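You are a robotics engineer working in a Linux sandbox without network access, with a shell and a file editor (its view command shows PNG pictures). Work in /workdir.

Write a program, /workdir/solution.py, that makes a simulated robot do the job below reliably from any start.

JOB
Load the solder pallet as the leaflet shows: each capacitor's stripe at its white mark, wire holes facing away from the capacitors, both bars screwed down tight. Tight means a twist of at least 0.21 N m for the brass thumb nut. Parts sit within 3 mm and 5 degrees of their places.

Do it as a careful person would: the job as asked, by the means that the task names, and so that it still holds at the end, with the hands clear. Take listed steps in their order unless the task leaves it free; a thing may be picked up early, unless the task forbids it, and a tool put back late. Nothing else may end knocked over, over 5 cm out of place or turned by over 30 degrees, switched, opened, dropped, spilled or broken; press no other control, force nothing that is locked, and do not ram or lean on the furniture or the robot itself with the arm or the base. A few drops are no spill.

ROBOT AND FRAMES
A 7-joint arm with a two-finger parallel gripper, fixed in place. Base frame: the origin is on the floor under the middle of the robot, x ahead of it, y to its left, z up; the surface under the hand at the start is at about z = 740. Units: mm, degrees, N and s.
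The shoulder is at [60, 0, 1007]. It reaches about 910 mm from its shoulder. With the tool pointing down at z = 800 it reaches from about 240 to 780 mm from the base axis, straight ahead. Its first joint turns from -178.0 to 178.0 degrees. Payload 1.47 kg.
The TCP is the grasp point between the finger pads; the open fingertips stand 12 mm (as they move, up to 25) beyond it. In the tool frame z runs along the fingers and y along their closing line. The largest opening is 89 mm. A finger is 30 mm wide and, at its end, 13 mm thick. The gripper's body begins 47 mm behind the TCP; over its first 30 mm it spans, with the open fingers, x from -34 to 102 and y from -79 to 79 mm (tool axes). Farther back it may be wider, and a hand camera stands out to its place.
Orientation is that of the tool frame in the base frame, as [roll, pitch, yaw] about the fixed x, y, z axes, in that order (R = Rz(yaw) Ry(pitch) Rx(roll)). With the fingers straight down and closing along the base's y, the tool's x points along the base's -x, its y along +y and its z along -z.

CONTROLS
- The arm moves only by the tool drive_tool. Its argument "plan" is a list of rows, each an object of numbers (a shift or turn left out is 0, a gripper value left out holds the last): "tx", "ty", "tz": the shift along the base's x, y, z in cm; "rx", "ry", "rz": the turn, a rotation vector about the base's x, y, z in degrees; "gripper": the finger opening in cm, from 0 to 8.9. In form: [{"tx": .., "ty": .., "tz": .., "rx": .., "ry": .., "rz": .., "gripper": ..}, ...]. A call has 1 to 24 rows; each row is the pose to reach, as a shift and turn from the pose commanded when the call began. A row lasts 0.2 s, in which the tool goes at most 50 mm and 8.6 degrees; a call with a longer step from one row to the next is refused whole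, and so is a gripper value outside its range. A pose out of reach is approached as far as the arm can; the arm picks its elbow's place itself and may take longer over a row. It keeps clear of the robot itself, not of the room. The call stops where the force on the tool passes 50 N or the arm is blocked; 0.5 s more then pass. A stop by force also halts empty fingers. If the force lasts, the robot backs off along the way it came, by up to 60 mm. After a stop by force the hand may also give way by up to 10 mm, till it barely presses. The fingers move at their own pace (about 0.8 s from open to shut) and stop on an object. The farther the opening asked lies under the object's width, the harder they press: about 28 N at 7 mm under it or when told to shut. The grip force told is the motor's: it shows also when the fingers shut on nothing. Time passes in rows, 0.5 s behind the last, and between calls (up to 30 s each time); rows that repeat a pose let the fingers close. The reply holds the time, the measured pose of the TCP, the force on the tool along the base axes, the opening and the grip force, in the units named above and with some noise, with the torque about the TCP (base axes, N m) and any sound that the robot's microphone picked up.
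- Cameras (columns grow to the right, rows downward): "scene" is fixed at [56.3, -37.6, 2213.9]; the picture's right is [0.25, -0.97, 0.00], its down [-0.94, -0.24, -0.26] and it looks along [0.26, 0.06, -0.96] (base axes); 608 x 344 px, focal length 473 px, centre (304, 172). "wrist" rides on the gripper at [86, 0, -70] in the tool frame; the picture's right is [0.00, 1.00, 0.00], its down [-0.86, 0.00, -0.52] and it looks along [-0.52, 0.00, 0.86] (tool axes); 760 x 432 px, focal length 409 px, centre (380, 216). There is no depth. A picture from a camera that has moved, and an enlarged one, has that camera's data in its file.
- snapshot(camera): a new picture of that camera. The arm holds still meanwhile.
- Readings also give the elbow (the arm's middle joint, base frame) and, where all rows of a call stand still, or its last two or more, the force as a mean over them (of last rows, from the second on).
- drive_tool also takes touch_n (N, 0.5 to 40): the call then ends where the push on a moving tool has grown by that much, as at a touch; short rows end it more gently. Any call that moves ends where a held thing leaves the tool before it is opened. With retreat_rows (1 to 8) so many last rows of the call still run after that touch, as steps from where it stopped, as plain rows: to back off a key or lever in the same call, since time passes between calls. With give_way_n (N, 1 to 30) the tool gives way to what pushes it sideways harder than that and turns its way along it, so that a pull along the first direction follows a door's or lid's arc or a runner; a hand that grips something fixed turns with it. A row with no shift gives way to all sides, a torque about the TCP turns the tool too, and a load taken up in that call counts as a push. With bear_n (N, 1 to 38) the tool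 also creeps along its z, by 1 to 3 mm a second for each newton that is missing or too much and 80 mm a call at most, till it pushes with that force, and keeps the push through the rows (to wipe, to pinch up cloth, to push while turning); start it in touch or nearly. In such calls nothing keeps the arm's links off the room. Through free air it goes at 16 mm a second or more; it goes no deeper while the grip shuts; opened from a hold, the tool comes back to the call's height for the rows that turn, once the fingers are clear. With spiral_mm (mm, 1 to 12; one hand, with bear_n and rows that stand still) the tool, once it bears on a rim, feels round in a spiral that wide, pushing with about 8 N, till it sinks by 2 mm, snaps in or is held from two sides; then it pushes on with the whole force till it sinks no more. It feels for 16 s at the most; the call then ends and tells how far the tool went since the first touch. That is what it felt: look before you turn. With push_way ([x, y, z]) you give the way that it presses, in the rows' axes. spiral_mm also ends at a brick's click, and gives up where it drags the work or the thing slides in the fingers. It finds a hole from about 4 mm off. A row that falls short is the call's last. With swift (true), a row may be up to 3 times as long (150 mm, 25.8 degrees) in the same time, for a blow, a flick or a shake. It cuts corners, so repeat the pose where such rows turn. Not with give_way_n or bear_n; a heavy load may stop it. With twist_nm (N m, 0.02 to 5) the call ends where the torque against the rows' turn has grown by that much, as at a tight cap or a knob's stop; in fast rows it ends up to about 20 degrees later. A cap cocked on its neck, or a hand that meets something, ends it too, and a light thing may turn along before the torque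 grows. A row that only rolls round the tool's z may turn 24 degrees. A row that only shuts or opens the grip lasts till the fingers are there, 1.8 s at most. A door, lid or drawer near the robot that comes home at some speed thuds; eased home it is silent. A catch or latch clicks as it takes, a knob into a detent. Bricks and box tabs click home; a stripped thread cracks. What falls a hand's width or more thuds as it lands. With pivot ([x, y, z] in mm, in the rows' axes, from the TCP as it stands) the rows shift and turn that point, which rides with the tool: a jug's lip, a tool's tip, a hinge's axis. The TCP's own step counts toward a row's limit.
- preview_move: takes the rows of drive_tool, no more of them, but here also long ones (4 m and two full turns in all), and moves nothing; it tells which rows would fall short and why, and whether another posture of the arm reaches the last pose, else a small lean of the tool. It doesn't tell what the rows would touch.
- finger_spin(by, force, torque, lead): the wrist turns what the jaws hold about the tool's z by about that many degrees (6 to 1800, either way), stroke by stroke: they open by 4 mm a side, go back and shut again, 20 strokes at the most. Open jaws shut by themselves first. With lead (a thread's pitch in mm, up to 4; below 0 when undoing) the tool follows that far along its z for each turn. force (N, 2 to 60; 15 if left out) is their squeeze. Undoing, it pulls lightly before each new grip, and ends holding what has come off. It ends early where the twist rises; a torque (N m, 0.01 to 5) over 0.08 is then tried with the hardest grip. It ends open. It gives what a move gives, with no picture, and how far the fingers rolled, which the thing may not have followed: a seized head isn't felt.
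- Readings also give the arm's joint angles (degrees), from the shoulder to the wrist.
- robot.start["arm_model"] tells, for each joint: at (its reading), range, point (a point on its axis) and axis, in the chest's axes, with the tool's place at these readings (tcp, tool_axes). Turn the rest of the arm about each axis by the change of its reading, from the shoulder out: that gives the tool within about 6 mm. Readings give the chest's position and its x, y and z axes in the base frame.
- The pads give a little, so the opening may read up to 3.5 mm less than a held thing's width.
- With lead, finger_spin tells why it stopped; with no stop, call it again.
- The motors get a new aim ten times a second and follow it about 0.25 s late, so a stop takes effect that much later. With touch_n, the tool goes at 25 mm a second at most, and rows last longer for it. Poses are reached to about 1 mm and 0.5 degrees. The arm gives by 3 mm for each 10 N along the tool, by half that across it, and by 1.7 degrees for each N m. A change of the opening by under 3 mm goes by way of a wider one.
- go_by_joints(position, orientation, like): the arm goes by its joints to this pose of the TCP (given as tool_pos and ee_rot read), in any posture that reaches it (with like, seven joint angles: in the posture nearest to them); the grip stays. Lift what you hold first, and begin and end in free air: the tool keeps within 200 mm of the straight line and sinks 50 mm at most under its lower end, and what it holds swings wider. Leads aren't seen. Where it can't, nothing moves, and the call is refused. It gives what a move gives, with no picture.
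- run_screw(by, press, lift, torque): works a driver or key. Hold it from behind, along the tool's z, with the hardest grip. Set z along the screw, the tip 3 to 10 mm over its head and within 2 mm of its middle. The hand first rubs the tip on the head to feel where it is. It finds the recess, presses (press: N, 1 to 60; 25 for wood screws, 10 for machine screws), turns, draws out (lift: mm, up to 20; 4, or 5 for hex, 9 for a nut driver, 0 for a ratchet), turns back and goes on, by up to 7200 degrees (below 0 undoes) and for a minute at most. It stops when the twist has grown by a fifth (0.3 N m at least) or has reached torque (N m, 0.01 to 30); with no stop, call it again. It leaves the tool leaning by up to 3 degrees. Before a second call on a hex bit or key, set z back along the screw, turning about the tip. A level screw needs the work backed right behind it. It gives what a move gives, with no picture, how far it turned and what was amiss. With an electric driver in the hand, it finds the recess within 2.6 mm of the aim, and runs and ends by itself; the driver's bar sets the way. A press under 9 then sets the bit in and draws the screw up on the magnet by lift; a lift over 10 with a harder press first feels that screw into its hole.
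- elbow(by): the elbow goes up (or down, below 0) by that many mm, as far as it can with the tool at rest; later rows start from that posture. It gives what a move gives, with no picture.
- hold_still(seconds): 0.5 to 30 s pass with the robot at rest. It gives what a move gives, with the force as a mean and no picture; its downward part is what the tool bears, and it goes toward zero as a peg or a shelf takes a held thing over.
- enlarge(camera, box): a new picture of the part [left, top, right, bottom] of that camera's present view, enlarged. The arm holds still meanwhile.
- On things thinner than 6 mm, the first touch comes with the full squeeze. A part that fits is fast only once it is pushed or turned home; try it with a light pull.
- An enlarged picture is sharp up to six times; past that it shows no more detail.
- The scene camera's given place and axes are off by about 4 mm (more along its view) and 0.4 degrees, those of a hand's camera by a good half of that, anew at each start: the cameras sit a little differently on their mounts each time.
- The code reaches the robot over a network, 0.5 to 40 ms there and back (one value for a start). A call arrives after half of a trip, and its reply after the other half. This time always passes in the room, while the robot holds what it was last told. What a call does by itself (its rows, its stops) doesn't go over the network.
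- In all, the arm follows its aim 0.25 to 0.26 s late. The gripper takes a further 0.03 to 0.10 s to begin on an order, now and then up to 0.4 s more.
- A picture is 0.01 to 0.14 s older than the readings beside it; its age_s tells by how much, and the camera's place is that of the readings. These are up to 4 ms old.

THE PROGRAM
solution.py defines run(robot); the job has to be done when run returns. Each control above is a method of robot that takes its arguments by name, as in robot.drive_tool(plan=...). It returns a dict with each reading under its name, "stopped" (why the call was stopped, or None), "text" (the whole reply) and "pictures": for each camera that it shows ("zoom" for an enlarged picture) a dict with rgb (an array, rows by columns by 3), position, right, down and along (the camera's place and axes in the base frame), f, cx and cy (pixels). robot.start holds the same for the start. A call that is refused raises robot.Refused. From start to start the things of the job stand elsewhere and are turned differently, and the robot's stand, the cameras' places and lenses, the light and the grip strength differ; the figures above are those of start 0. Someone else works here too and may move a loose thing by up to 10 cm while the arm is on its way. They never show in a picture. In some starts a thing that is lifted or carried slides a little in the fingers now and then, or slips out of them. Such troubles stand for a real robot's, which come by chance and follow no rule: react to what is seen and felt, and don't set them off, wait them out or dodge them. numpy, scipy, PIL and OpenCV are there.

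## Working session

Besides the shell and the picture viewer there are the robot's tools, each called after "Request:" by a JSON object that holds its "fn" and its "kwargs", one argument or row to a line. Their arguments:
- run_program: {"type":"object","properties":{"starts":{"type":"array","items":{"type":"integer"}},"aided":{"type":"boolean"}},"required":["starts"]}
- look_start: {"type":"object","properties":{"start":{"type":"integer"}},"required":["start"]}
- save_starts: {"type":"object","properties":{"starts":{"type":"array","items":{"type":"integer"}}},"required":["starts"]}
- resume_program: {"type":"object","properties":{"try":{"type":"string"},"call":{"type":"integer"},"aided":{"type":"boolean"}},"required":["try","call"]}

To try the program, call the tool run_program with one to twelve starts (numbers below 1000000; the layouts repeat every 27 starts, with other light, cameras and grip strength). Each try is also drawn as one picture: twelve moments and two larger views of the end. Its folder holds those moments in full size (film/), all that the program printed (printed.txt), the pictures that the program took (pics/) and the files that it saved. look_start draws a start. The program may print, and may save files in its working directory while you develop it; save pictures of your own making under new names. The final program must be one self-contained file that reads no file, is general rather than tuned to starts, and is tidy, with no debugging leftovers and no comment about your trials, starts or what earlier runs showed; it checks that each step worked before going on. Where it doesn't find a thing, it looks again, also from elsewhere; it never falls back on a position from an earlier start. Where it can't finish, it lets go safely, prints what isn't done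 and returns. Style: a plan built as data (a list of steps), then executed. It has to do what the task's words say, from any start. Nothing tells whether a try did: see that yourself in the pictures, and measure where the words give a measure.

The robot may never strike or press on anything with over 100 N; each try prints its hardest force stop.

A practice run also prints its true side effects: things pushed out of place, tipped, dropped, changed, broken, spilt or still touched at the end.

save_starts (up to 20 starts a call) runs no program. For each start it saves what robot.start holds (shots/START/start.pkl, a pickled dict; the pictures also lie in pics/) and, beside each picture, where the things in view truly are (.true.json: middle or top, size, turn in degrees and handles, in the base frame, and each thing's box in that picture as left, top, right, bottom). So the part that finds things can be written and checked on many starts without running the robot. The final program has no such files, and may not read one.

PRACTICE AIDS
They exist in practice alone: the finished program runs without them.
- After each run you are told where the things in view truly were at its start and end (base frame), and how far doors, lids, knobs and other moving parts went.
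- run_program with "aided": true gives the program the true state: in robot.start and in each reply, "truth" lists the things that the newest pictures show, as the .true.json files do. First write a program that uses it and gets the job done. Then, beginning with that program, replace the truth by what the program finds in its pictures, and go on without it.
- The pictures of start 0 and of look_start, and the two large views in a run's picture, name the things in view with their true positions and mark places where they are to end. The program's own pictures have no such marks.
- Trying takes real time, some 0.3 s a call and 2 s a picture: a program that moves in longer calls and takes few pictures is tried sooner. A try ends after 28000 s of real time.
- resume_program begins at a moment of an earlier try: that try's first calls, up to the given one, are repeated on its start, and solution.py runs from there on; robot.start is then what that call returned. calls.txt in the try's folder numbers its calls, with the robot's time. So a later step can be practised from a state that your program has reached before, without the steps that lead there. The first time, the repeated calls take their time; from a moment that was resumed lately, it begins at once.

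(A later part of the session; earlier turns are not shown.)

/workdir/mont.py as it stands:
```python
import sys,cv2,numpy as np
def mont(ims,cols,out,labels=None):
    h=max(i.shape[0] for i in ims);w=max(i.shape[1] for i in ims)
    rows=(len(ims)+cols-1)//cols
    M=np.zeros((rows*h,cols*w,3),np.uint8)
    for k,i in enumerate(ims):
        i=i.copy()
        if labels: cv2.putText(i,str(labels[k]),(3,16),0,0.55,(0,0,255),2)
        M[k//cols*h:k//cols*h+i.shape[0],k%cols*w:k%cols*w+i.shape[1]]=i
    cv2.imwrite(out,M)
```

Request:
{"fn": "run_program", "kwargs": {
  "starts": [265,266,267,268,269,270,271,272,273,274,275,276]
}}

```text
start 265: the program ran to its end; ended at 1464 s after 734 calls; force stops 0; side effects: none; picture: runs/043_start265/film.png
truly, at the start (base frame, mm): small circuit board middle [481.0, -559.0, 753.0], turned -8.0 degrees; small circuit board middle [432.0, -291.0, 753.0], turned -98.0 degrees; small circuit board middle [544.0, -418.0, 753.0], turned -93.0 degrees; small circuit board middle [542.0, -270.0, 753.0], turned -87.0 degrees; blue power relay middle [751.0, 329.0, 755.0], turned 150.0 degrees; blue power relay middle [370.0, 377.0, 755.0], turned 3.0 degrees; black power relay middle [472.0, 408.0, 755.0], turned -21.0 degrees; black power relay middle [697.0, 123.0, 755.0], turned -36.0 degrees; capacitor middle [610.0, 258.0, 767.0], turned 153.0 degrees; capacitor middle [579.0, 137.0, 755.0], turned -121.0 degrees; capacitor middle [531.0, 261.0, 767.0], turned -30.0 degrees; capacitor middle [507.0, 200.0, 767.0], turned -142.0 degrees; terminal block middle [695.0, 317.0, 762.0], turned 62.0 degrees; terminal block middle [734.0, 190.0, 750.0], turned 95.0 degrees; terminal block middle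 [723.0, 51.0, 750.0], turned 80.0 degrees; terminal block middle [449.0, 279.0, 762.0], turned 88.0 degrees
truly, at the end (base frame, mm): small circuit board middle [471.0, -99.0, 764.0], turned -90.0 degrees; small circuit board middle [583.0, -99.0, 764.0], turned -90.0 degrees; small circuit board middle [471.0, 39.0, 764.0], turned -90.0 degrees; small circuit board middle [583.0, 39.0, 764.0], turned -90.0 degrees; blue power relay middle [583.0, 76.0, 768.0], turned -90.0 degrees; blue power relay middle [584.0, -60.0, 768.0], turned -90.0 degrees; black power relay middle [472.0, -61.0, 768.0], turned 90.0 degrees; black power relay middle [471.0, 76.0, 768.0], turned 89.0 degrees; capacitor middle [489.0, -1.0, 768.0], turned -91.0 degrees; capacitor middle [490.0, -138.0, 768.0], turned -90.0 degrees; capacitor middle [602.0, -137.0, 768.0], turned -90.0 degrees; capacitor middle [602.0, -1.0, 768.0], turned -90.0 degrees; terminal block middle [447.0, -137.0, 763.0], turned -90.0 degrees; terminal block middle [559.0, -137.0, 763.0], turned -90.0 degrees; terminal block middle [559.0, -1.0, 763.0], turned -90.0 degrees; terminal block middle [445.0, 0.0, 763.0], turned -90.0 degrees

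start 266: the program ran to its end; ended at 1262 s after 613 calls; force stops 0; side effects: none; picture: runs/043_start266/film.png
truly, at the start (base frame, mm): small circuit board middle [330.0, -366.0, 753.0], turned -91.0 degrees; small circuit board middle [311.0, -209.0, 753.0], turned -96.0 degrees; small circuit board middle [451.0, -389.0, 753.0], turned -102.0 degrees; small circuit board middle [444.0, -239.0, 753.0], turned -102.0 degrees; blue power relay middle [515.0, 457.0, 755.0], turned -152.0 degrees; blue power relay middle [439.0, 244.0, 767.0], turned -15.0 degrees; black power relay middle [281.0, 421.0, 755.0], turned -18.0 degrees; black power relay middle [432.0, 468.0, 755.0], turned -172.0 degrees; capacitor middle [636.0, 208.0, 755.0], turned -86.0 degrees; capacitor middle [592.0, 305.0, 767.0], turned -74.0 degrees; capacitor middle [547.0, 293.0, 767.0], turned -89.0 degrees; capacitor middle [370.0, 311.0, 767.0], turned -100.0 degrees; terminal block middle [585.0, 159.0, 750.0], turned -46.0 degrees; terminal block middle [375.0, 460.0, 750.0], turned -55.0 degrees; terminal block middle [577.0, 480.0, 750.0], turned -105.0 degrees; terminal block middle [348.0, 388.0, 762.0], turned 43.0 degrees
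truly, at the end (base frame, mm): small circuit board middle [371.0, -49.0, 764.0], turned -90.0 degrees; small circuit board middle [484.0, 89.0, 764.0], turned -90.0 degrees; small circuit board middle [372.0, 90.0, 764.0], turned -90.0 degrees; small circuit board middle [483.0, -49.0, 764.0], turned -90.0 degrees; blue power relay middle [484.0, -11.0, 768.0], turned 90.0 degrees; blue power relay middle [484.0, 127.0, 768.0], turned 90.0 degrees; black power relay middle [372.0, 128.0, 768.0], turned 89.0 degrees; black power relay middle [371.0, -10.0, 768.0], turned 90.0 degrees; capacitor middle [501.0, 51.0, 768.0], turned -90.0 degrees; capacitor middle [390.0, -87.0, 768.0], turned -91.0 degrees; capacitor middle [389.0, 50.0, 768.0], turned -90.0 degrees; capacitor middle [501.0, -87.0, 768.0], turned -91.0 degrees; terminal block middle [459.0, 51.0, 763.0], turned -90.0 degrees; terminal block middle [347.0, 51.0, 763.0], turned -90.0 degrees; terminal block middle [346.0, -88.0, 763.0], turned -90.0 degrees; terminal block middle [458.0, -87.0, 763.0], turned -90.0 degrees

start 267: the program ran to its end; ended at 1400 s after 697 calls; force stops 0; side effects: none; picture: runs/043_start267/film.png
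truly, at the start (base frame, mm): small circuit board middle [451.0, -446.0, 753.0], turned 34.0 degrees; small circuit board middle [384.0, -170.0, 753.0], turned -81.0 degrees; small circuit board middle [807.0, -260.0, 753.0], turned 125.0 degrees; small circuit board middle [493.0, -192.0, 753.0], turned -85.0 degrees; blue power relay middle [500.0, 520.0, 755.0], turned 8.0 degrees; blue power relay middle [438.0, 496.0, 755.0], turned -2.0 degrees; black power relay middle [695.0, 489.0, 755.0], turned 104.0 degrees; black power relay middle [417.0, 284.0, 767.0], turned 122.0 degrees; capacitor middle [565.0, 454.0, 767.0], turned 13.0 degrees; capacitor middle [540.0, 355.0, 767.0], turned -126.0 degrees; capacitor middle [479.0, 356.0, 767.0], turned -31.0 degrees; capacitor middle [372.0, 375.0, 767.0], turned -37.0 degrees; terminal block middle [338.0, 262.0, 750.0], turned 42.0 degrees; terminal block middle [531.0, 294.0, 762.0], turned -58.0 degrees; terminal block middle [325.0, 469.0, 750.0], turned 69.0 degrees; terminal block middle [705.0, 89.0, 750.0], turned -10.0 degrees
truly, at the end (base frame, mm): small circuit board middle [421.0, 0.0, 764.0], turned -90.0 degrees; small circuit board middle [533.0, 138.0, 764.0], turned -90.0 degrees; small circuit board middle [421.0, 138.0, 764.0], turned -90.0 degrees; small circuit board middle [533.0, 1.0, 764.0], turned -90.0 degrees; blue power relay middle [534.0, 39.0, 768.0], turned -90.0 degrees; blue power relay middle [534.0, 176.0, 768.0], turned -90.0 degrees; black power relay middle [421.0, 38.0, 768.0], turned -90.0 degrees; black power relay middle [422.0, 176.0, 768.0], turned -90.0 degrees; capacitor middle [439.0, -39.0, 768.0], turned -89.0 degrees; capacitor middle [552.0, -38.0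, 768.0], turned -89.0 degrees; capacitor middle [552.0, 100.0, 768.0], turned -91.0 degrees; capacitor middle [440.0, 100.0, 768.0], turned -90.0 degrees; terminal block middle [396.0, -39.0, 763.0], turned -90.0 degrees; terminal block middle [509.0, -38.0, 763.0], turned -90.0 degrees; terminal block middle [397.0, 99.0, 763.0], turned -90.0 degrees; terminal block middle [509.0, 99.0, 763.0], turned -90.0 degrees

start 268: the program ran to its end; ended at 1408 s after 681 calls; force stops 0; side effects: none; picture: runs/043_start268/film.png
truly, at the start (base frame, mm): small circuit board middle [339.0, -348.0, 753.0], turned -93.0 degrees; small circuit board middle [334.0, -170.0, 753.0], turned -85.0 degrees; small circuit board middle [445.0, -354.0, 753.0], turned -90.0 degrees; small circuit board middle [444.0, -181.0, 753.0], turned -86.0 degrees; blue power relay middle [374.0, 526.0, 755.0], turned 131.0 degrees; blue power relay middle [660.0, 442.0, 755.0], turned -86.0 degrees; black power relay middle [375.0, 349.0, 767.0], turned 149.0 degrees; black power relay middle [544.0, 417.0, 767.0], turned -10.0 degrees; capacitor middle [555.0, 337.0, 767.0], turned 35.0 degrees; capacitor middle [501.0, 353.0, 767.0], turned -124.0 degrees; capacitor middle [433.0, 298.0, 767.0], turned 24.0 degrees; capacitor middle [301.0, 282.0, 755.0], turned -99.0 degrees; terminal block middle [578.0, 60.0, 750.0], turned 94.0 degrees; terminal block middle [641.0, 286.0, 750.0], turned -13.0 degrees; terminal block middle [651.0, 67.0, 750.0], turned 26.0 degrees; hold-down bar middle [620.0, -224.0, 746.0], turned 169.0 degrees
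truly, at the end (base frame, mm): small circuit board middle [371.0, 1.0, 764.0], turned -90.0 degrees; small circuit board middle [483.0, 1.0, 764.0], turned -90.0 degrees; small circuit board middle [371.0, 140.0, 764.0], turned -90.0 degrees; small circuit board middle [483.0, 139.0, 764.0], turned -90.0 degrees; blue power relay middle [484.0, 38.0, 768.0], turned -90.0 degrees; blue power relay middle [484.0, 178.0, 768.0], turned 89.0 degrees; black power relay middle [372.0, 178.0, 768.0], turned -90.0 degrees; black power relay middle [371.0, 39.0, 768.0], turned 90.0 degrees; capacitor middle [389.0, -38.0, 768.0], turned -89.0 degrees; capacitor middle [390.0, 100.0, 768.0], turned -89.0 degrees; capacitor middle [501.0, 100.0, 768.0], turned -90.0 degrees; capacitor middle [502.0, -39.0, 768.0], turned -90.0 degrees; terminal block middle [459.0, 100.0, 763.0], turned -90.0 degrees; terminal block middle [458.0, -39.0, 763.0], turned -90.0 degrees; terminal block middle [347.0, -39.0, 763.0], turned -90.0 degrees; terminal block middle [347.0, 100.0, 763.0], turned -90.0 degrees

start 269: the program ran to its end; ended at 1400 s after 715 calls; force stops 0; side effects: none; picture: runs/043_start269/film.png
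truly, at the start (base frame, mm): small circuit board middle [386.0, -449.0, 753.0], turned -94.0 degrees; small circuit board middle [377.0, -280.0, 753.0], turned -90.0 degrees; small circuit board middle [497.0, -450.0, 753.0], turned -91.0 degrees; small circuit board middle [482.0, -262.0, 753.0], turned -84.0 degrees; blue power relay middle [306.0, 185.0, 755.0], turned -81.0 degrees; blue power relay middle [683.0, 383.0, 755.0], turned -105.0 degrees; black power relay middle [565.0, 415.0, 755.0], turned 169.0 degrees; black power relay middle [485.0, 413.0, 755.0], turned 57.0 degrees; capacitor middle [628.0, 203.0, 767.0], turned 175.0 degrees; capacitor middle [490.0, 189.0, 767.0], turned 83.0 degrees; capacitor middle [437.0, 245.0, 767.0], turned -30.0 degrees; capacitor middle [378.0, 242.0, 767.0], turned -81.0 degrees; terminal block middle [514.0, 253.0, 762.0], turned -20.0 degrees; terminal block middle [563.0, 200.0, 762.0], turned -40.0 degrees; terminal block middle [365.0, 342.0, 762.0], turned -142.0 degrees; terminal block middle [620.0, 398.0, 750.0], turned -159.0 degrees
truly, at the end (base frame, mm): small circuit board middle [421.0, -99.0, 764.0], turned -90.0 degrees; small circuit board middle [533.0, -99.0, 764.0], turned -90.0 degrees; small circuit board middle [421.0, 39.0, 764.0], turned -90.0 degrees; small circuit board middle [533.0, 39.0, 764.0], turned -90.0 degrees; blue power relay middle [533.0, 77.0, 768.0], turned -90.0 degrees; blue power relay middle [533.0, -60.0, 768.0], turned -90.0 degrees; black power relay middle [422.0, -62.0, 768.0], turned -90.0 degrees; black power relay middle [421.0, 78.0, 768.0], turned -90.0 degrees; capacitor middle [440.0, 1.0, 768.0], turned -90.0 degrees; capacitor middle [551.0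, 0.0, 768.0], turned -89.0 degrees; capacitor middle [552.0, -137.0, 768.0], turned -90.0 degrees; capacitor middle [440.0, -138.0, 768.0], turned -89.0 degrees; terminal block middle [509.0, -138.0, 763.0], turned -90.0 degrees; terminal block middle [508.0, 0.0, 763.0], turned -90.0 degrees; terminal block middle [397.0, 1.0, 763.0], turned -89.0 degrees; terminal block middle [397.0, -139.0, 763.0], turned -89.0 degrees

start 270: the program ran to its end; ended at 1339 s after 632 calls; force stops 0; side effects: none; picture: runs/043_start270/film.png
truly, at the start (base frame, mm): small circuit board middle [371.0, -371.0, 753.0], turned -74.0 degrees; small circuit board middle [401.0, -216.0, 753.0], turned -98.0 degrees; small circuit board middle [497.0, -423.0, 753.0], turned -99.0 degrees; small circuit board middle [511.0, -223.0, 753.0], turned 86.0 degrees; blue power relay middle [669.0, 437.0, 755.0], turned 100.0 degrees; blue power relay middle [405.0, 469.0, 755.0], turned -66.0 degrees; black power relay middle [319.0, 387.0, 755.0], turned -26.0 degrees; black power relay middle [451.0, 306.0, 767.0], turned 33.0 degrees; capacitor middle [597.0, 303.0, 767.0], turned -70.0 degrees; capacitor middle [577.0, 220.0, 767.0], turned -147.0 degrees; capacitor middle [518.0, 290.0, 767.0], turned 82.0 degrees; capacitor middle [368.0, 243.0, 767.0], turned -49.0 degrees; terminal block middle [478.0, 471.0, 750.0], turned -164.0 degrees; terminal block middle [642.0, -7.0, 750.0], turned 77.0 degrees; terminal block middle [660.0, 41.0, 750.0], turned -140.0 degrees; terminal block middle [544.0, 473.0, 750.0], turned -173.0 degrees
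truly, at the end (base frame, mm): small circuit board middle [422.0, 90.0, 764.0], turned -90.0 degrees; small circuit board middle [533.0, -49.0, 764.0], turned -90.0 degrees; small circuit board middle [421.0, -49.0, 764.0], turned -90.0 degrees; small circuit board middle [533.0, 89.0, 764.0], turned -90.0 degrees; blue power relay middle [533.0, -11.0, 768.0], turned -91.0 degrees; blue power relay middle [533.0, 127.0, 768.0], turned 90.0 degrees; black power relay middle [421.0, -11.0, 768.0], turned 90.0 degrees; black power relay middle [422.0, 128.0, 768.0], turned -90.0 degrees; capacitor middle [440.0, -88.0, 768.0], turned -93.0 degrees; capacitor middle [551.0, 50.0, 768.0], turned -90.0 degrees; capacitor middle [440.0, 51.0, 768.0], turned -90.0 degrees; capacitor middle [551.0, -89.0, 768.0], turned -90.0 degrees; terminal block middle [397.0, 51.0, 763.0], turned -90.0 degrees; terminal block middle [507.0, 51.0, 763.0], turned -90.0 degrees; terminal block middle [508.0, -88.0, 763.0], turned -90.0 degrees; terminal block middle [397.0, -89.0, 763.0], turned -90.0 degrees

start 271: the program ran to its end; ended at 1390 s after 665 calls; force stops 0; side effects: none; picture: runs/043_start271/film.png
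truly, at the start (base frame, mm): small circuit board middle [414.0, -513.0, 753.0], turned 101.0 degrees; small circuit board middle [422.0, -289.0, 753.0], turned -97.0 degrees; small circuit board middle [528.0, -436.0, 753.0], turned 93.0 degrees; small circuit board middle [848.0, -340.0, 753.0], turned -95.0 degrees; blue power relay middle [363.0, 358.0, 755.0], turned -5.0 degrees; blue power relay middle [513.0, 433.0, 755.0], turned 125.0 degrees; black power relay middle [665.0, 431.0, 755.0], turned -154.0 degrees; black power relay middle [668.0, 349.0, 767.0], turned 80.0 degrees; capacitor middle [760.0, 327.0, 755.0], turned -116.0 degrees; capacitor middle [576.0, 263.0, 767.0], turned -127.0 degrees; capacitor middle [507.0, 343.0, 767.0], turned 88.0 degrees; capacitor middle [487.0, 278.0, 767.0], turned -155.0 degrees; terminal block middle [695.0, 48.0, 750.0], turned -170.0 degrees; terminal block middle [458.0, 358.0, 762.0], turned -151.0 degrees; terminal block middle [706.0, 112.0, 750.0], turned -53.0 degrees; terminal block middle [744.0, -65.0, 750.0], turned 59.0 degrees
truly, at the end (base frame, mm): small circuit board middle [470.0, -99.0, 764.0], turned -90.0 degrees; small circuit board middle [583.0, 39.0, 764.0], turned -90.0 degrees; small circuit board middle [471.0, 39.0, 764.0], turned -90.0 degrees; small circuit board middle [583.0, -99.0, 764.0], turned -90.0 degrees; blue power relay middle [583.0, 77.0, 768.0], turned -90.0 degrees; blue power relay middle [583.0, -61.0, 768.0], turned -90.0 degrees; black power relay middle [470.0, -61.0, 768.0], turned 90.0 degrees; black power relay middle [471.0, 76.0, 768.0], turned -90.0 degrees; capacitor middle [488.0, -138.0, 768.0], turned -90.0 degrees; capacitor middle [602.0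, 1.0, 768.0], turned -90.0 degrees; capacitor middle [490.0, 0.0, 768.0], turned -90.0 degrees; capacitor middle [602.0, -138.0, 768.0], turned -90.0 degrees; terminal block middle [558.0, 0.0, 763.0], turned -90.0 degrees; terminal block middle [446.0, -138.0, 763.0], turned -90.0 degrees; terminal block middle [446.0, -1.0, 763.0], turned -89.0 degrees; terminal block middle [558.0, -138.0, 763.0], turned -89.0 degrees

start 272: the program ran to its end; ended at 1493 s after 746 calls; force stops 0; side effects: none; picture: runs/043_start272/film.png
truly, at the start (base frame, mm): small circuit board middle [427.0, -498.0, 753.0], turned -104.0 degrees; small circuit board middle [551.0, -259.0, 753.0], turned -93.0 degrees; small circuit board middle [431.0, -293.0, 753.0], turned -89.0 degrees; small circuit board middle [772.0, -338.0, 753.0], turned -175.0 degrees; blue power relay middle [708.0, 123.0, 755.0], turned 44.0 degrees; blue power relay middle [575.0, 195.0, 767.0], turned 131.0 degrees; black power relay middle [449.0, 407.0, 755.0], turned 121.0 degrees; black power relay middle [593.0, 406.0, 755.0], turned 35.0 degrees; capacitor middle [741.0, 335.0, 755.0], turned -46.0 degrees; capacitor middle [631.0, 265.0, 767.0], turned 97.0 degrees; capacitor middle [529.0, 281.0, 767.0], turned 83.0 degrees; capacitor middle [448.0, 259.0, 767.0], turned -55.0 degrees; terminal block middle [750.0, 224.0, 750.0], turned 127.0 degrees; terminal block middle [439.0, 142.0, 750.0], turned -180.0 degrees; terminal block middle [677.0, 260.0, 762.0], turned 174.0 degrees; terminal block middle [783.0, 342.0, 750.0], turned -61.0 degrees
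truly, at the end (base frame, mm): small circuit board middle [471.0, -99.0, 764.0], turned -90.0 degrees; small circuit board middle [583.0, 39.0, 764.0], turned -90.0 degrees; small circuit board middle [583.0, -99.0, 764.0], turned -90.0 degrees; small circuit board middle [471.0, 40.0, 764.0], turned -90.0 degrees; blue power relay middle [583.0, -61.0, 768.0], turned -90.0 degrees; blue power relay middle [584.0, 77.0, 768.0], turned -90.0 degrees; black power relay middle [471.0, -61.0, 768.0], turned -89.0 degrees; black power relay middle [471.0, 78.0, 768.0], turned -90.0 degrees; capacitor middle [490.0, -138.0, 768.0], turned -90.0 degrees; capacitor middle [489.0, 1.0, 768.0], turned -91.0 degrees; capacitor middle [602.0, -138.0, 768.0], turned -90.0 degrees; capacitor middle [602.0, 0.0, 768.0], turned -90.0 degrees; terminal block middle [446.0, 0.0, 763.0], turned -90.0 degrees; terminal block middle [559.0, 0.0, 763.0], turned -90.0 degrees; terminal block middle [559.0, -138.0, 763.0], turned -90.0 degrees; terminal block middle [447.0, -138.0, 763.0], turned -90.0 degrees

start 273: the program ran to its end; ended at 1474 s after 743 calls; force stops 0; side effects: none; picture: runs/043_start273/film.png
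truly, at the start (base frame, mm): small circuit board middle [366.0, -437.0, 753.0], turned -93.0 degrees; small circuit board middle [376.0, -219.0, 753.0], turned -102.0 degrees; small circuit board middle [541.0, -366.0, 753.0], turned -88.0 degrees; small circuit board middle [538.0, -168.0, 753.0], turned -91.0 degrees; blue power relay middle [414.0, 426.0, 767.0], turned -85.0 degrees; blue power relay middle [734.0, 331.0, 755.0], turned -140.0 degrees; black power relay middle [326.0, 473.0, 755.0], turned 177.0 degrees; black power relay middle [534.0, 532.0, 755.0], turned 20.0 degrees; capacitor middle [604.0, 270.0, 767.0], turned -26.0 degrees; capacitor middle [522.0, 233.0, 756.0], turned -68.0 degrees; capacitor middle [481.0, 361.0, 767.0], turned -30.0 degrees; capacitor middle [408.0, 275.0, 767.0], turned -89.0 degrees; terminal block middle [649.0, 187.0, 750.0], turned 23.0 degrees; terminal block middle [465.0, 510.0, 750.0], turned 24.0 degrees; terminal block middle [634.0, 509.0, 750.0], turned 152.0 degrees; terminal block middle [324.0, 302.0, 750.0], turned 34.0 degrees
truly, at the end (base frame, mm): small circuit board middle [421.0, 1.0, 764.0], turned -90.0 degrees; small circuit board middle [533.0, 2.0, 764.0], turned -90.0 degrees; small circuit board middle [421.0, 138.0, 764.0], turned -90.0 degrees; small circuit board middle [533.0, 139.0, 764.0], turned -90.0 degrees; blue power relay middle [533.0, 177.0, 768.0], turned 90.0 degrees; blue power relay middle [533.0, 40.0, 768.0], turned 90.0 degrees; black power relay middle [421.0, 176.0, 768.0], turned -90.0 degrees; black power relay middle [421.0, 39.0, 768.0], turned -90.0 degrees; capacitor middle [552.0, -37.0, 768.0], turned -92.0 degrees; capacitor middle [439.0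, -38.0, 768.0], turned -90.0 degrees; capacitor middle [439.0, 100.0, 768.0], turned -90.0 degrees; capacitor middle [551.0, 100.0, 768.0], turned -90.0 degrees; terminal block middle [508.0, 100.0, 763.0], turned -90.0 degrees; terminal block middle [396.0, 99.0, 763.0], turned -90.0 degrees; terminal block middle [395.0, -38.0, 763.0], turned -90.0 degrees; terminal block middle [509.0, -37.0, 763.0], turned -90.0 degrees

start 274: the program ran to its end; ended at 1296 s after 608 calls; force stops 0; side effects: none; picture: runs/043_start274/film.png
truly, at the start (base frame, mm): small circuit board middle [411.0, -403.0, 753.0], turned 79.0 degrees; small circuit board middle [720.0, -482.0, 753.0], turned 94.0 degrees; small circuit board middle [540.0, -414.0, 753.0], turned -81.0 degrees; small circuit board middle [532.0, -261.0, 753.0], turned -87.0 degrees; blue power relay middle [586.0, 394.0, 755.0], turned -169.0 degrees; blue power relay middle [485.0, 424.0, 755.0], turned 169.0 degrees; black power relay middle [381.0, 309.0, 755.0], turned 4.0 degrees; black power relay middle [701.0, 409.0, 755.0], turned -175.0 degrees; capacitor middle [700.0, 227.0, 767.0], turned -31.0 degrees; capacitor middle [592.0, 177.0, 767.0], turned -129.0 degrees; capacitor middle [574.0, 235.0, 767.0], turned -174.0 degrees; capacitor middle [514.0, 177.0, 767.0], turned -1.0 degrees; terminal block middle [395.0, 174.0, 750.0], turned -11.0 degrees; terminal block middle [488.0, 310.0, 762.0], turned 120.0 degrees; terminal block middle [654.0, 397.0, 750.0], turned 56.0 degrees; terminal block middle [477.0, 184.0, 762.0], turned 11.0 degrees
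truly, at the end (base frame, mm): small circuit board middle [471.0, 38.0, 764.0], turned -90.0 degrees; small circuit board middle [470.0, -99.0, 764.0], turned -90.0 degrees; small circuit board middle [583.0, -99.0, 764.0], turned -90.0 degrees; small circuit board middle [583.0, 38.0, 764.0], turned -90.0 degrees; blue power relay middle [584.0, 76.0, 768.0], turned 90.0 degrees; blue power relay middle [583.0, -60.0, 768.0], turned -90.0 degrees; black power relay middle [471.0, 76.0, 768.0], turned -90.0 degrees; black power relay middle [470.0, -61.0, 768.0], turned 90.0 degrees; capacitor middle [488.0, -138.0, 768.0], turned -90.0 degrees; capacitor middle [601.0, -137.0, 768.0], turned -90.0 degrees; capacitor middle [489.0, -1.0, 768.0], turned -90.0 degrees; capacitor middle [602.0, -1.0, 768.0], turned -90.0 degrees; terminal block middle [558.0, -137.0, 763.0], turned -90.0 degrees; terminal block middle [446.0, -1.0, 763.0], turned -90.0 degrees; terminal block middle [445.0, -138.0, 763.0], turned -90.0 degrees; terminal block middle [558.0, -1.0, 763.0], turned -89.0 degrees

start 275: the program ran to its end; ended at 1556 s after 767 calls; force stops 0; side effects: none; picture: runs/043_start275/film.png
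truly, at the start (base frame, mm): small circuit board middle [369.0, -529.0, 753.0], turned 77.0 degrees; small circuit board middle [382.0, -331.0, 753.0], turned -95.0 degrees; small circuit board middle [505.0, -479.0, 753.0], turned -94.0 degrees; small circuit board middle [496.0, -328.0, 753.0], turned -93.0 degrees; blue power relay middle [605.0, 360.0, 755.0], turned -114.0 degrees; blue power relay middle [733.0, 292.0, 755.0], turned -17.0 degrees; black power relay middle [432.0, 346.0, 755.0], turned 163.0 degrees; black power relay middle [708.0, 220.0, 755.0], turned 84.0 degrees; capacitor middle [597.0, 201.0, 767.0], turned -70.0 degrees; capacitor middle [543.0, 131.0, 767.0], turned -94.0 degrees; capacitor middle [439.0, 122.0, 767.0], turned -48.0 degrees; terminal block middle [341.0, 321.0, 750.0], turned 37.0 degrees; terminal block middle [386.0, 191.0, 762.0], turned 165.0 degrees; terminal block middle [649.0, 61.0, 750.0], turned 34.0 degrees; terminal block middle [384.0, 150.0, 762.0], turned -21.0 degrees; hold-down bar middle [664.0, -191.0, 746.0], turned 3.0 degrees
truly, at the end (base frame, mm): small circuit board middle [420.0, -149.0, 764.0], turned -90.0 degrees; small circuit board middle [533.0, -149.0, 764.0], turned -90.0 degrees; small circuit board middle [420.0, -12.0, 764.0], turned -90.0 degrees; small circuit board middle [532.0, -10.0, 764.0], turned -90.0 degrees; blue power relay middle [533.0, -110.0, 768.0], turned 90.0 degrees; blue power relay middle [533.0, 27.0, 768.0], turned -90.0 degrees; black power relay middle [421.0, -111.0, 768.0], turned -90.0 degrees; black power relay middle [421.0, 26.0, 768.0], turned -90.0 degrees; capacitor middle [438.0, -188.0, 768.0], turned -91.0 degrees; capacitor middle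 [551.0, -188.0, 768.0], turned -90.0 degrees; capacitor middle [550.0, -49.0, 768.0], turned -90.0 degrees; capacitor middle [438.0, -51.0, 768.0], turned -91.0 degrees; terminal block middle [395.0, -188.0, 763.0], turned -89.0 degrees; terminal block middle [395.0, -51.0, 763.0], turned -90.0 degrees; terminal block middle [507.0, -49.0, 763.0], turned -90.0 degrees; terminal block middle [508.0, -187.0, 763.0], turned -90.0 degrees

start 276: the program ran to its end; ended at 1468 s after 721 calls; force stops 0; side effects: none; picture: runs/043_start276/film.png
truly, at the start (base frame, mm): small circuit board middle [328.0, -293.0, 753.0], turned -85.0 degrees; small circuit board middle [330.0, -113.0, 753.0], turned -86.0 degrees; small circuit board middle [443.0, -278.0, 753.0], turned -101.0 degrees; small circuit board middle [443.0, -124.0, 753.0], turned -83.0 degrees; blue power relay middle [267.0, 462.0, 755.0], turned -34.0 degrees; blue power relay middle [616.0, 574.0, 755.0], turned 103.0 degrees; black power relay middle [337.0, 554.0, 755.0], turned -87.0 degrees; black power relay middle [673.0, 514.0, 755.0], turned 119.0 degrees; capacitor middle [574.0, 383.0, 767.0], turned -60.0 degrees; capacitor middle [481.0, 397.0, 767.0], turned -125.0 degrees; capacitor middle [420.0, 397.0, 767.0], turned -30.0 degrees; capacitor middle [325.0, 400.0, 767.0], turned -115.0 degrees; terminal block middle [261.0, 524.0, 750.0], turned -67.0 degrees; terminal block middle [532.0, 337.0, 762.0], turned 132.0 degrees; terminal block middle [664.0, 126.0, 750.0], turned -169.0 degrees; terminal block middle [687.0, 421.0, 750.0], turned -125.0 degrees
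truly, at the end (base frame, mm): small circuit board middle [371.0, 51.0, 764.0], turned -90.0 degrees; small circuit board middle [482.0, 50.0, 764.0], turned -90.0 degrees; small circuit board middle [371.0, 190.0, 764.0], turned -90.0 degrees; small circuit board middle [483.0, 189.0, 764.0], turned -90.0 degrees; blue power relay middle [483.0, 227.0, 768.0], turned -91.0 degrees; blue power relay middle [483.0, 88.0, 768.0], turned -90.0 degrees; black power relay middle [371.0, 228.0, 768.0], turned 90.0 degrees; black power relay middle [372.0, 89.0, 768.0], turned -90.0 degrees; capacitor middle [389.0, 12.0, 768.0], turned -90.0 degrees; capacitor middle [500.0, 11.0, 768.0], turned -91.0 degrees; capacitor middle [500.0, 150.0, 768.0], turned -90.0 degrees; capacitor middle [389.0, 151.0, 768.0], turned -90.0 degrees; terminal block middle [346.0, 151.0, 763.0], turned -90.0 degrees; terminal block middle [457.0, 11.0, 763.0], turned -90.0 degrees; terminal block middle [457.0, 150.0, 763.0], turned -91.0 degrees; terminal block middle [346.0, 12.0, 763.0], turned -90.0 degrees
```

```bash
cd /workdir; export OMP_NUM_THREADS=1 OPENBLAS_NUM_THREADS=1; for d in runs/043_*; do echo $d $(wc -c < $d/printed.txt); done; cat runs/043_start265/printed.txt | tail -5; cat ends.py; python ends.py 043; python t49.py 043; cat t49.py
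```

```text
runs/043_start265 0
runs/043_start266 0
runs/043_start267 0
runs/043_start268 0
runs/043_start269 0
runs/043_start270 0
runs/043_start271 0
runs/043_start272 0
runs/043_start273 0
runs/043_start274 0
runs/043_start275 0
runs/043_start276 0
# ends.py RUN: montage of the last wrist views
import sys,glob,cv2
from mont import mont
ds=sorted(glob.glob(f'runs/{sys.argv[1]}_start*'),key=lambda d:int(d.split('start')[1]))
ims=[cv2.imread(d+'/film.png')[618:980,640:1280] for d in ds]
mont(ims,3,'view/a.png',[d.split('start')[1] for d in ds])
265 1 [52]
266 1 [22]
267 2 [97, 107]
268 2 [54, 59]
269 2 [36, 52]
270 3 [23, 94, 145]
271 1 [21]
272 0 []
273 1 [80]
274 0 []
275 6 [14, 23, 33, 47, 51, 158]
276 3 [36, 103, 113]
# recoveries of a run without a log: the last picture before each look round
import sys,glob,json,cv2,numpy as np
from mont import mont
run=sys.argv[1]; ims=[]; labs=[]
for d in sorted(glob.glob(f'runs/{run}_start*')):
    s=int(d.split('start')[1]); fs=sorted(glob.glob(d+'/pics/*.json'),key=lambda f:int(f.split('/')[-1].split('_')[0]))[2:]
    J=[json.load(open(f)) for f in fs]
    wide=['wrist' in f and j['along'][2]<-0.995 and abs(j['position'][2]-1070)<8 for f,j in zip(fs,J)]
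    ev=[i for i in range(12,len(fs)) if wide[i] and not wide[i-1]]
    print(s,len(ev),ev)
    for i in ev:
        ims.append(cv2.resize(cv2.imread(fs[i-1][:-5]+'.png'),(300,170),interpolation=cv2.INTER_AREA)); labs.append(f'{s}:{i}')
mont(ims,6,'view/a.png',labs)
```

```bash
cd /workdir; cp view/a.png view/rec043.png; python ends.py 043; cp view/a.png view/ends043.png; cat t47.py; grep -c "left the tool" runs/043_*/calls.txt; head -c 1500 runs/043_start275/calls.txt; grep -i -h "thud\|crack" runs/043_*/calls.txt | wc -l
```

```text
# last close-ups of each place in a run without a log
import sys,glob,json,cv2,numpy as np
from mont import mont
import re
run=sys.argv[1]; ims=[]; labs=[]
for d in sorted(glob.glob(f'runs/{run}_start*')):
    s=int(d.split('start')[1]); fs=sorted(glob.glob(d+'/pics/*zoom.json'),key=lambda f:int(f.split('/')[-1].split('_')[0]))
    def aim(f,z=772):
        j=json.load(open(f)); h,w=cv2.imread(f[:-5]+'.png').shape[:2]
        r=np.array(j['along'])+np.array(j['right'])*(w/2-j['cx'])/j['f']+np.array(j['down'])*(h/2-j['cy'])/j['f']; p=np.array(j['position'])
        return (p+r*(z-p[2])/r[2])[:2]
    A=np.array([aim(f) for f in fs]); last=A[-8:]
    caps=[]
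    # the last eight looks: capacitors, terminals; relays lie 77 mm to the left and 18 nearer than the capacitors
    pts=[c+[-18,77] for c in last[:4]]
    sel=[max(i for i in range(len(fs)) if np.linalg.norm(A[i]-p)<14) for p in pts]+list(range(len(fs)-8,len(fs)))
    sel=[sel[1]+1,sel[1]+2]
    for i in sel:
        im=cv2.imread(fs[i][:-5]+'.png'); h,w=im.shape[:2]; m=min(h,w)
        ims.append(cv2.resize(im[(h-m)//2:(h+m)//2,(w-m)//2:(w+m)//2],(150,150),interpolation=cv2.INTER_AREA)); labs.append(str(s) if i==sel[0] else '')
mont(ims,8,'view/a.png',labs)
runs/043_start265/calls.txt:0
runs/043_start266/calls.txt:0
runs/043_start267/calls.txt:0
runs/043_start268/calls.txt:0
runs/043_start269/calls.txt:0
runs/043_start270/calls.txt:0
runs/043_start271/calls.txt:0
runs/043_start272/calls.txt:0
runs/043_start273/calls.txt:0
runs/043_start274/calls.txt:0
runs/043_start275/calls.txt:0
runs/043_start276/calls.txt:0
1 1.6 s elbow
2 6.9 s drive_tool
3 8.7 s drive_tool
4 8.7 s snapshot
5 15.0 s drive_tool
6 15.0 s snapshot
7 17.6 s drive_tool
8 17.6 s snapshot
9 20.2 s drive_tool
10 20.2 s snapshot
11 25.8 s drive_tool
12 27.7 s drive_tool
13 27.7 s snapshot
14 30.3 s drive_tool
15 30.3 s snapshot
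16 32.9 s drive_tool
17 32.9 s snapshot
18 36.3 s drive_tool
19 36.3 s snapshot
20 40.1 s drive_tool
21 40.1 s snapshot
22 44.5 s drive_tool
23 44.5 s snapshot
24 48.3 s drive_tool
25 48.3 s snapshot
26 77.7 s drive_tool
27 77.7 s enlarge
28 80.1 s drive_tool
29 80.1 s enlarge
30 84.3 s drive_tool
31 84.3 s enlarge
32 87.5 s drive_tool
33 88.6 s drive_tool
34 89.8 s drive_tool
35 90.7 s drive_tool
36 93.3 s drive_tool
37 93.3 s snapshot
38 98.5 s drive_tool
39 98.5 s snapshot
40 106.3 s elbow
41 110.2 s drive_tool
42 110.2 s enlarge
43 113.4 s drive_tool
44 114.6 s drive_tool
45 115.7 s drive_tool
46 116.8 s drive_tool
47 118.4 s drive_tool
48 119.5 s drive_tool
49 119.5 s enlarge
50 120.7 s drive_tool
51 125.3 s drive_tool
52 125.3 s snapshot
53 125.5 s snapshot
54 130.6 s drive_tool
55 131.7 s drive_tool
56 132.9 s drive_tool
57 134.0 s drive_tool
58 135.1 s drive_tool
59 136.3 s drive_tool
60 137.4 s drive_tool
61 139.6 s drive_tool
62 140.7 s drive_tool
63 142.5 s drive_tool
64 142.5 s enlarge
65 146.6 s drive_tool
66 146.6 s enlarge
67 147.9 s elbow
68 150.5 s drive_tool
69 151.6 s drive_tool
70 153.1 s drive_tool
71 154.3 s drive_tool
72 154.3 s enlarge
73 155.5 s drive_tool
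74 156.9 s driv0
```

View /workdir/view/ends043.png

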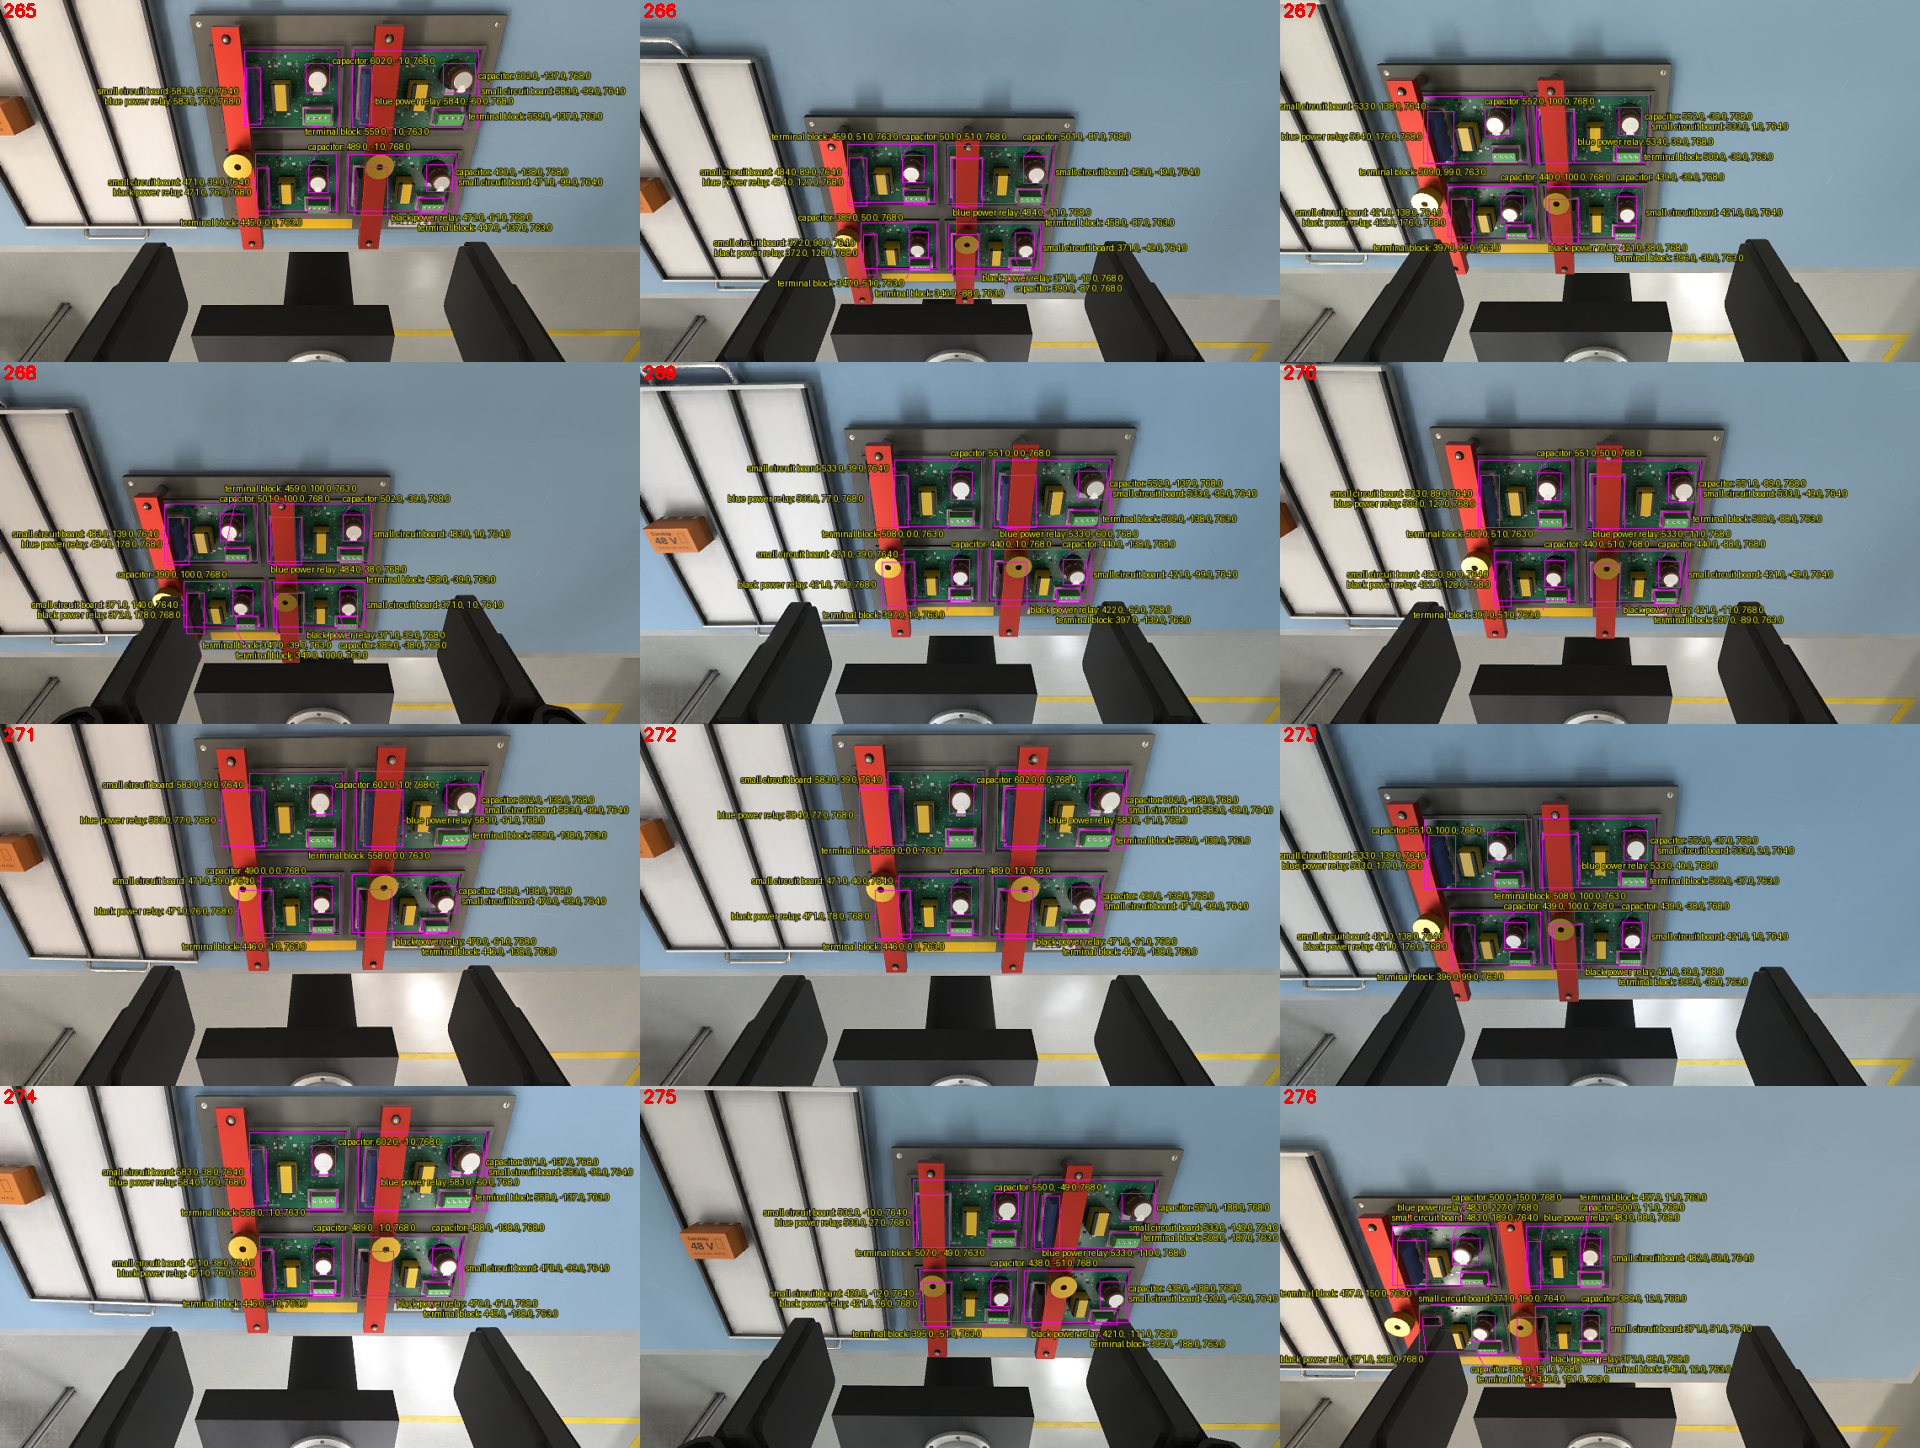

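View /workdir/view/rec043.png

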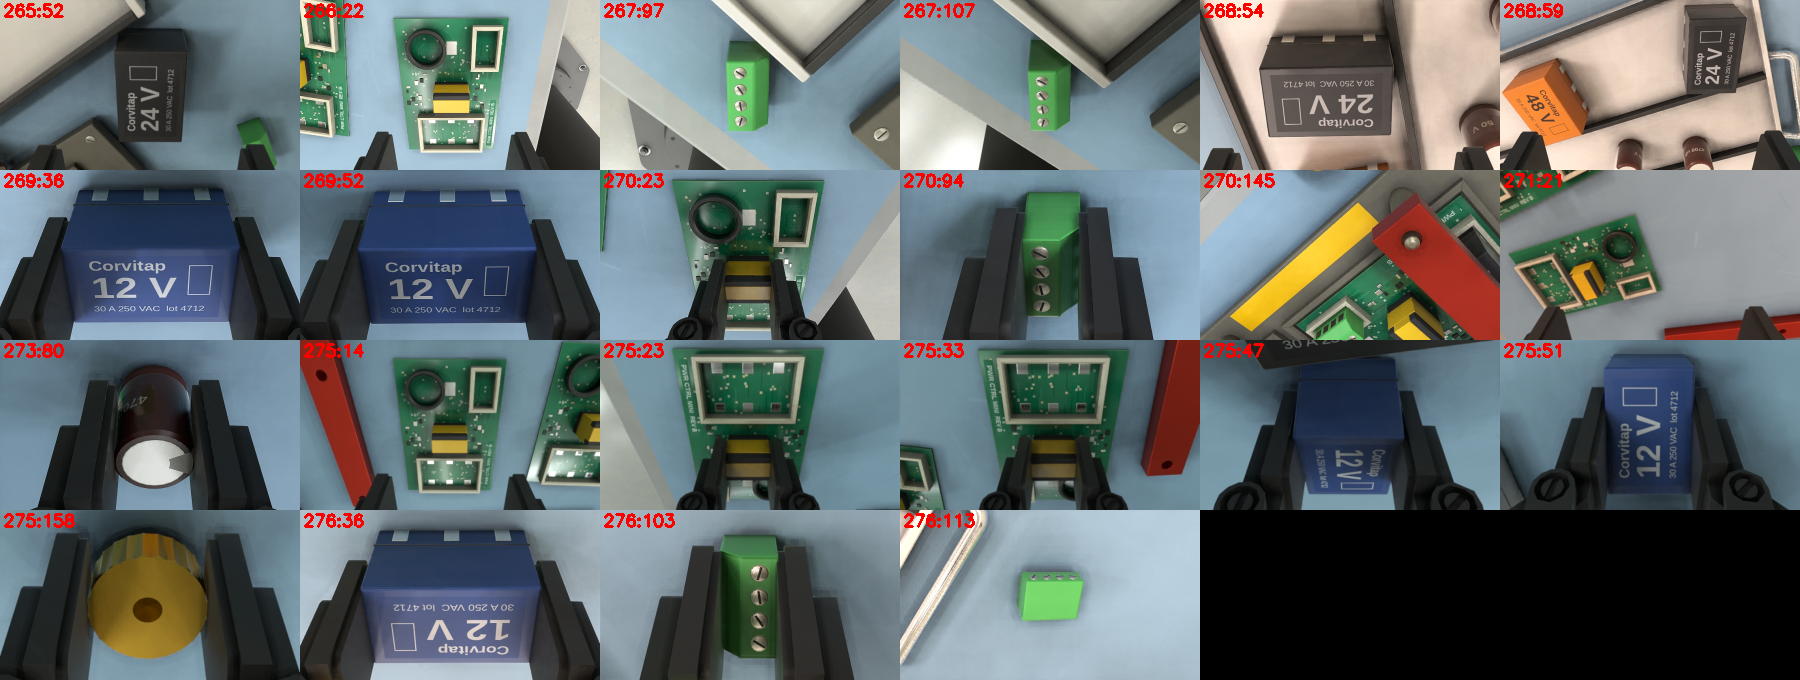

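```bash
cd /workdir; export OMP_NUM_THREADS=1 OPENBLAS_NUM_THREADS=1; cat x7.py; grep -n "DROP\|STEP\|TROUBLE\|seek\|FAILED" runs/042_start262/log.txt | tail -32 | cut -c1-170; ls runs/042_start262/film | tail -4; cat lv.py
```

```text
_insert = Work.insert
_done = set()
def _dropping(self, place, seat):
    rng = np.random.default_rng(int(abs(self.scene.fixtures[PALLET][0, 3]) * 1000) + len(self.filled))
    n = len(self.filled)
    if n in (7, 9, 10, 11, 13, 14, 15, 18, 19) and place not in self.filled and place not in _done:
        _done.add(place)
        pocket = POCKETS[rng.integers(4 if n > 11 else max(1, n % 4))]
        spot = carry(self.scene.fixtures[PALLET], (pocket[0] + rng.uniform(-18, 30), pocket[1] + rng.choice([-1, 1]) * rng.uniform(8, 32), 64 if n < 18 else 78))
        pose = shift(*spot - seat[:3, 3]) @ seat
        self.travel(pose @ inverse(self.hold.pose))
        log("FORCED DROP", place.kind.name, n, spot)
        self.arm.set_gap(self.hold.width + 12)
        self.arm.move(shift(z=30) @ self.arm.tool)
        self.arm.set_gap(self.hold.width - 8)
        raise Trouble("dropped on purpose")
    return _insert(self, place, seat)
Work.insert = _dropping
1294:TROUBLE dropped on purpose
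1295:  seek terminal block 4 [478.14 224.37 868.  ]
1312:TROUBLE the terminal block is not where it was seen
1517:STEP check the parts on the boards cpu 352.37
1582:STEP put a bar on the left posts cpu 362.62
1613:STEP put a bar on the right posts cpu 366.33
1670:STEP put a thumb nut on the left stud cpu 372.34
1687:FORCED DROP thumb nut 18 [449.86  16.36 818.  ]
1691:TROUBLE dropped on purpose
1692:  seek thumb nut 2 [537.38  42.96 880.  ]
1730:  seek thumb nut 2 [ 680.    0. 1007.]
1760:  seek thumb nut 2 [ 331.89  126.79 1007.  ]
1791:  seek thumb nut 2 [ 331.89 -126.79 1007.  ]
1799:  seek thumb nut 2 [ 596.94  310.   1007.  ]
1810:  seek thumb nut 2 [ 596.94 -310.   1007.  ]
1818:  seek thumb nut 2 [ 137.65  289.78 1007.  ]
1830:  seek thumb nut 2 [ 137.65 -289.78 1007.  ]
1837:  seek thumb nut 2 [ 370.    536.94 1007.  ]
1848:  seek thumb nut 2 [ 370.   -536.94 1007.  ]
1882:STEP screw down the nut on the left stud cpu 433.96
1914:STEP put a thumb nut on the right stud cpu 434.47
1915:  seek thumb nut 2 [526.41  69.64 740.  ]
1922:  seek thumb nut 2 [ 680.    0. 1007.]
1933:  seek thumb nut 2 [ 331.89  126.79 1007.  ]
1941:  seek thumb nut 2 [ 596.94  310.   1007.  ]
1974:  seek thumb nut 2 [ 331.89 -126.79 1007.  ]
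1982:  seek thumb nut 2 [ 596.94 -310.   1007.  ]
1990:  seek thumb nut 2 [ 137.65  289.78 1007.  ]
2003:  seek thumb nut 2 [ 370.    536.94 1007.  ]
2012:  seek thumb nut 2 [ 137.65 -289.78 1007.  ]
2019:  seek thumb nut 2 [ 370.   -536.94 1007.  ]
2025:FAILED Traceback (most recent call last):
08_1444s.png
09_1968s.png
10_2428s.png
11_2866s.png
# helpers to load the pictures of a run by call number
from lib import *
import re
def pics_of(d):
    fs=sorted(glob.glob(f'{d}/pics/*.png'),key=lambda f:int(f.split('/')[-1].split('_')[0]))[2:]
    ns=[int(l.split()[0][1:]) for l in open(d+'/log.txt') if l.startswith('   #') and (' snapshot ' in l or ' enlarge ' in l)]
    return dict(zip(ns,fs))
def show(d,ns,cols=3,w=640,out='view/a.png'):
    P=pics_of(d); mont([cv2.resize(cv2.imread(P[n]),(w,w*432//760),interpolation=cv2.INTER_AREA) for n in ns],cols,out,ns)
if __name__=='__main__':
    d=f'runs/{sys.argv[1]}_start{sys.argv[2]}'; ns=[int(a) for a in sys.argv[3:]]
    if not ns: print(list(pics_of(d)))
    else: show(d,ns,3 if len(ns)!=4 else 2,560 if len(ns)>2 else 760)
```

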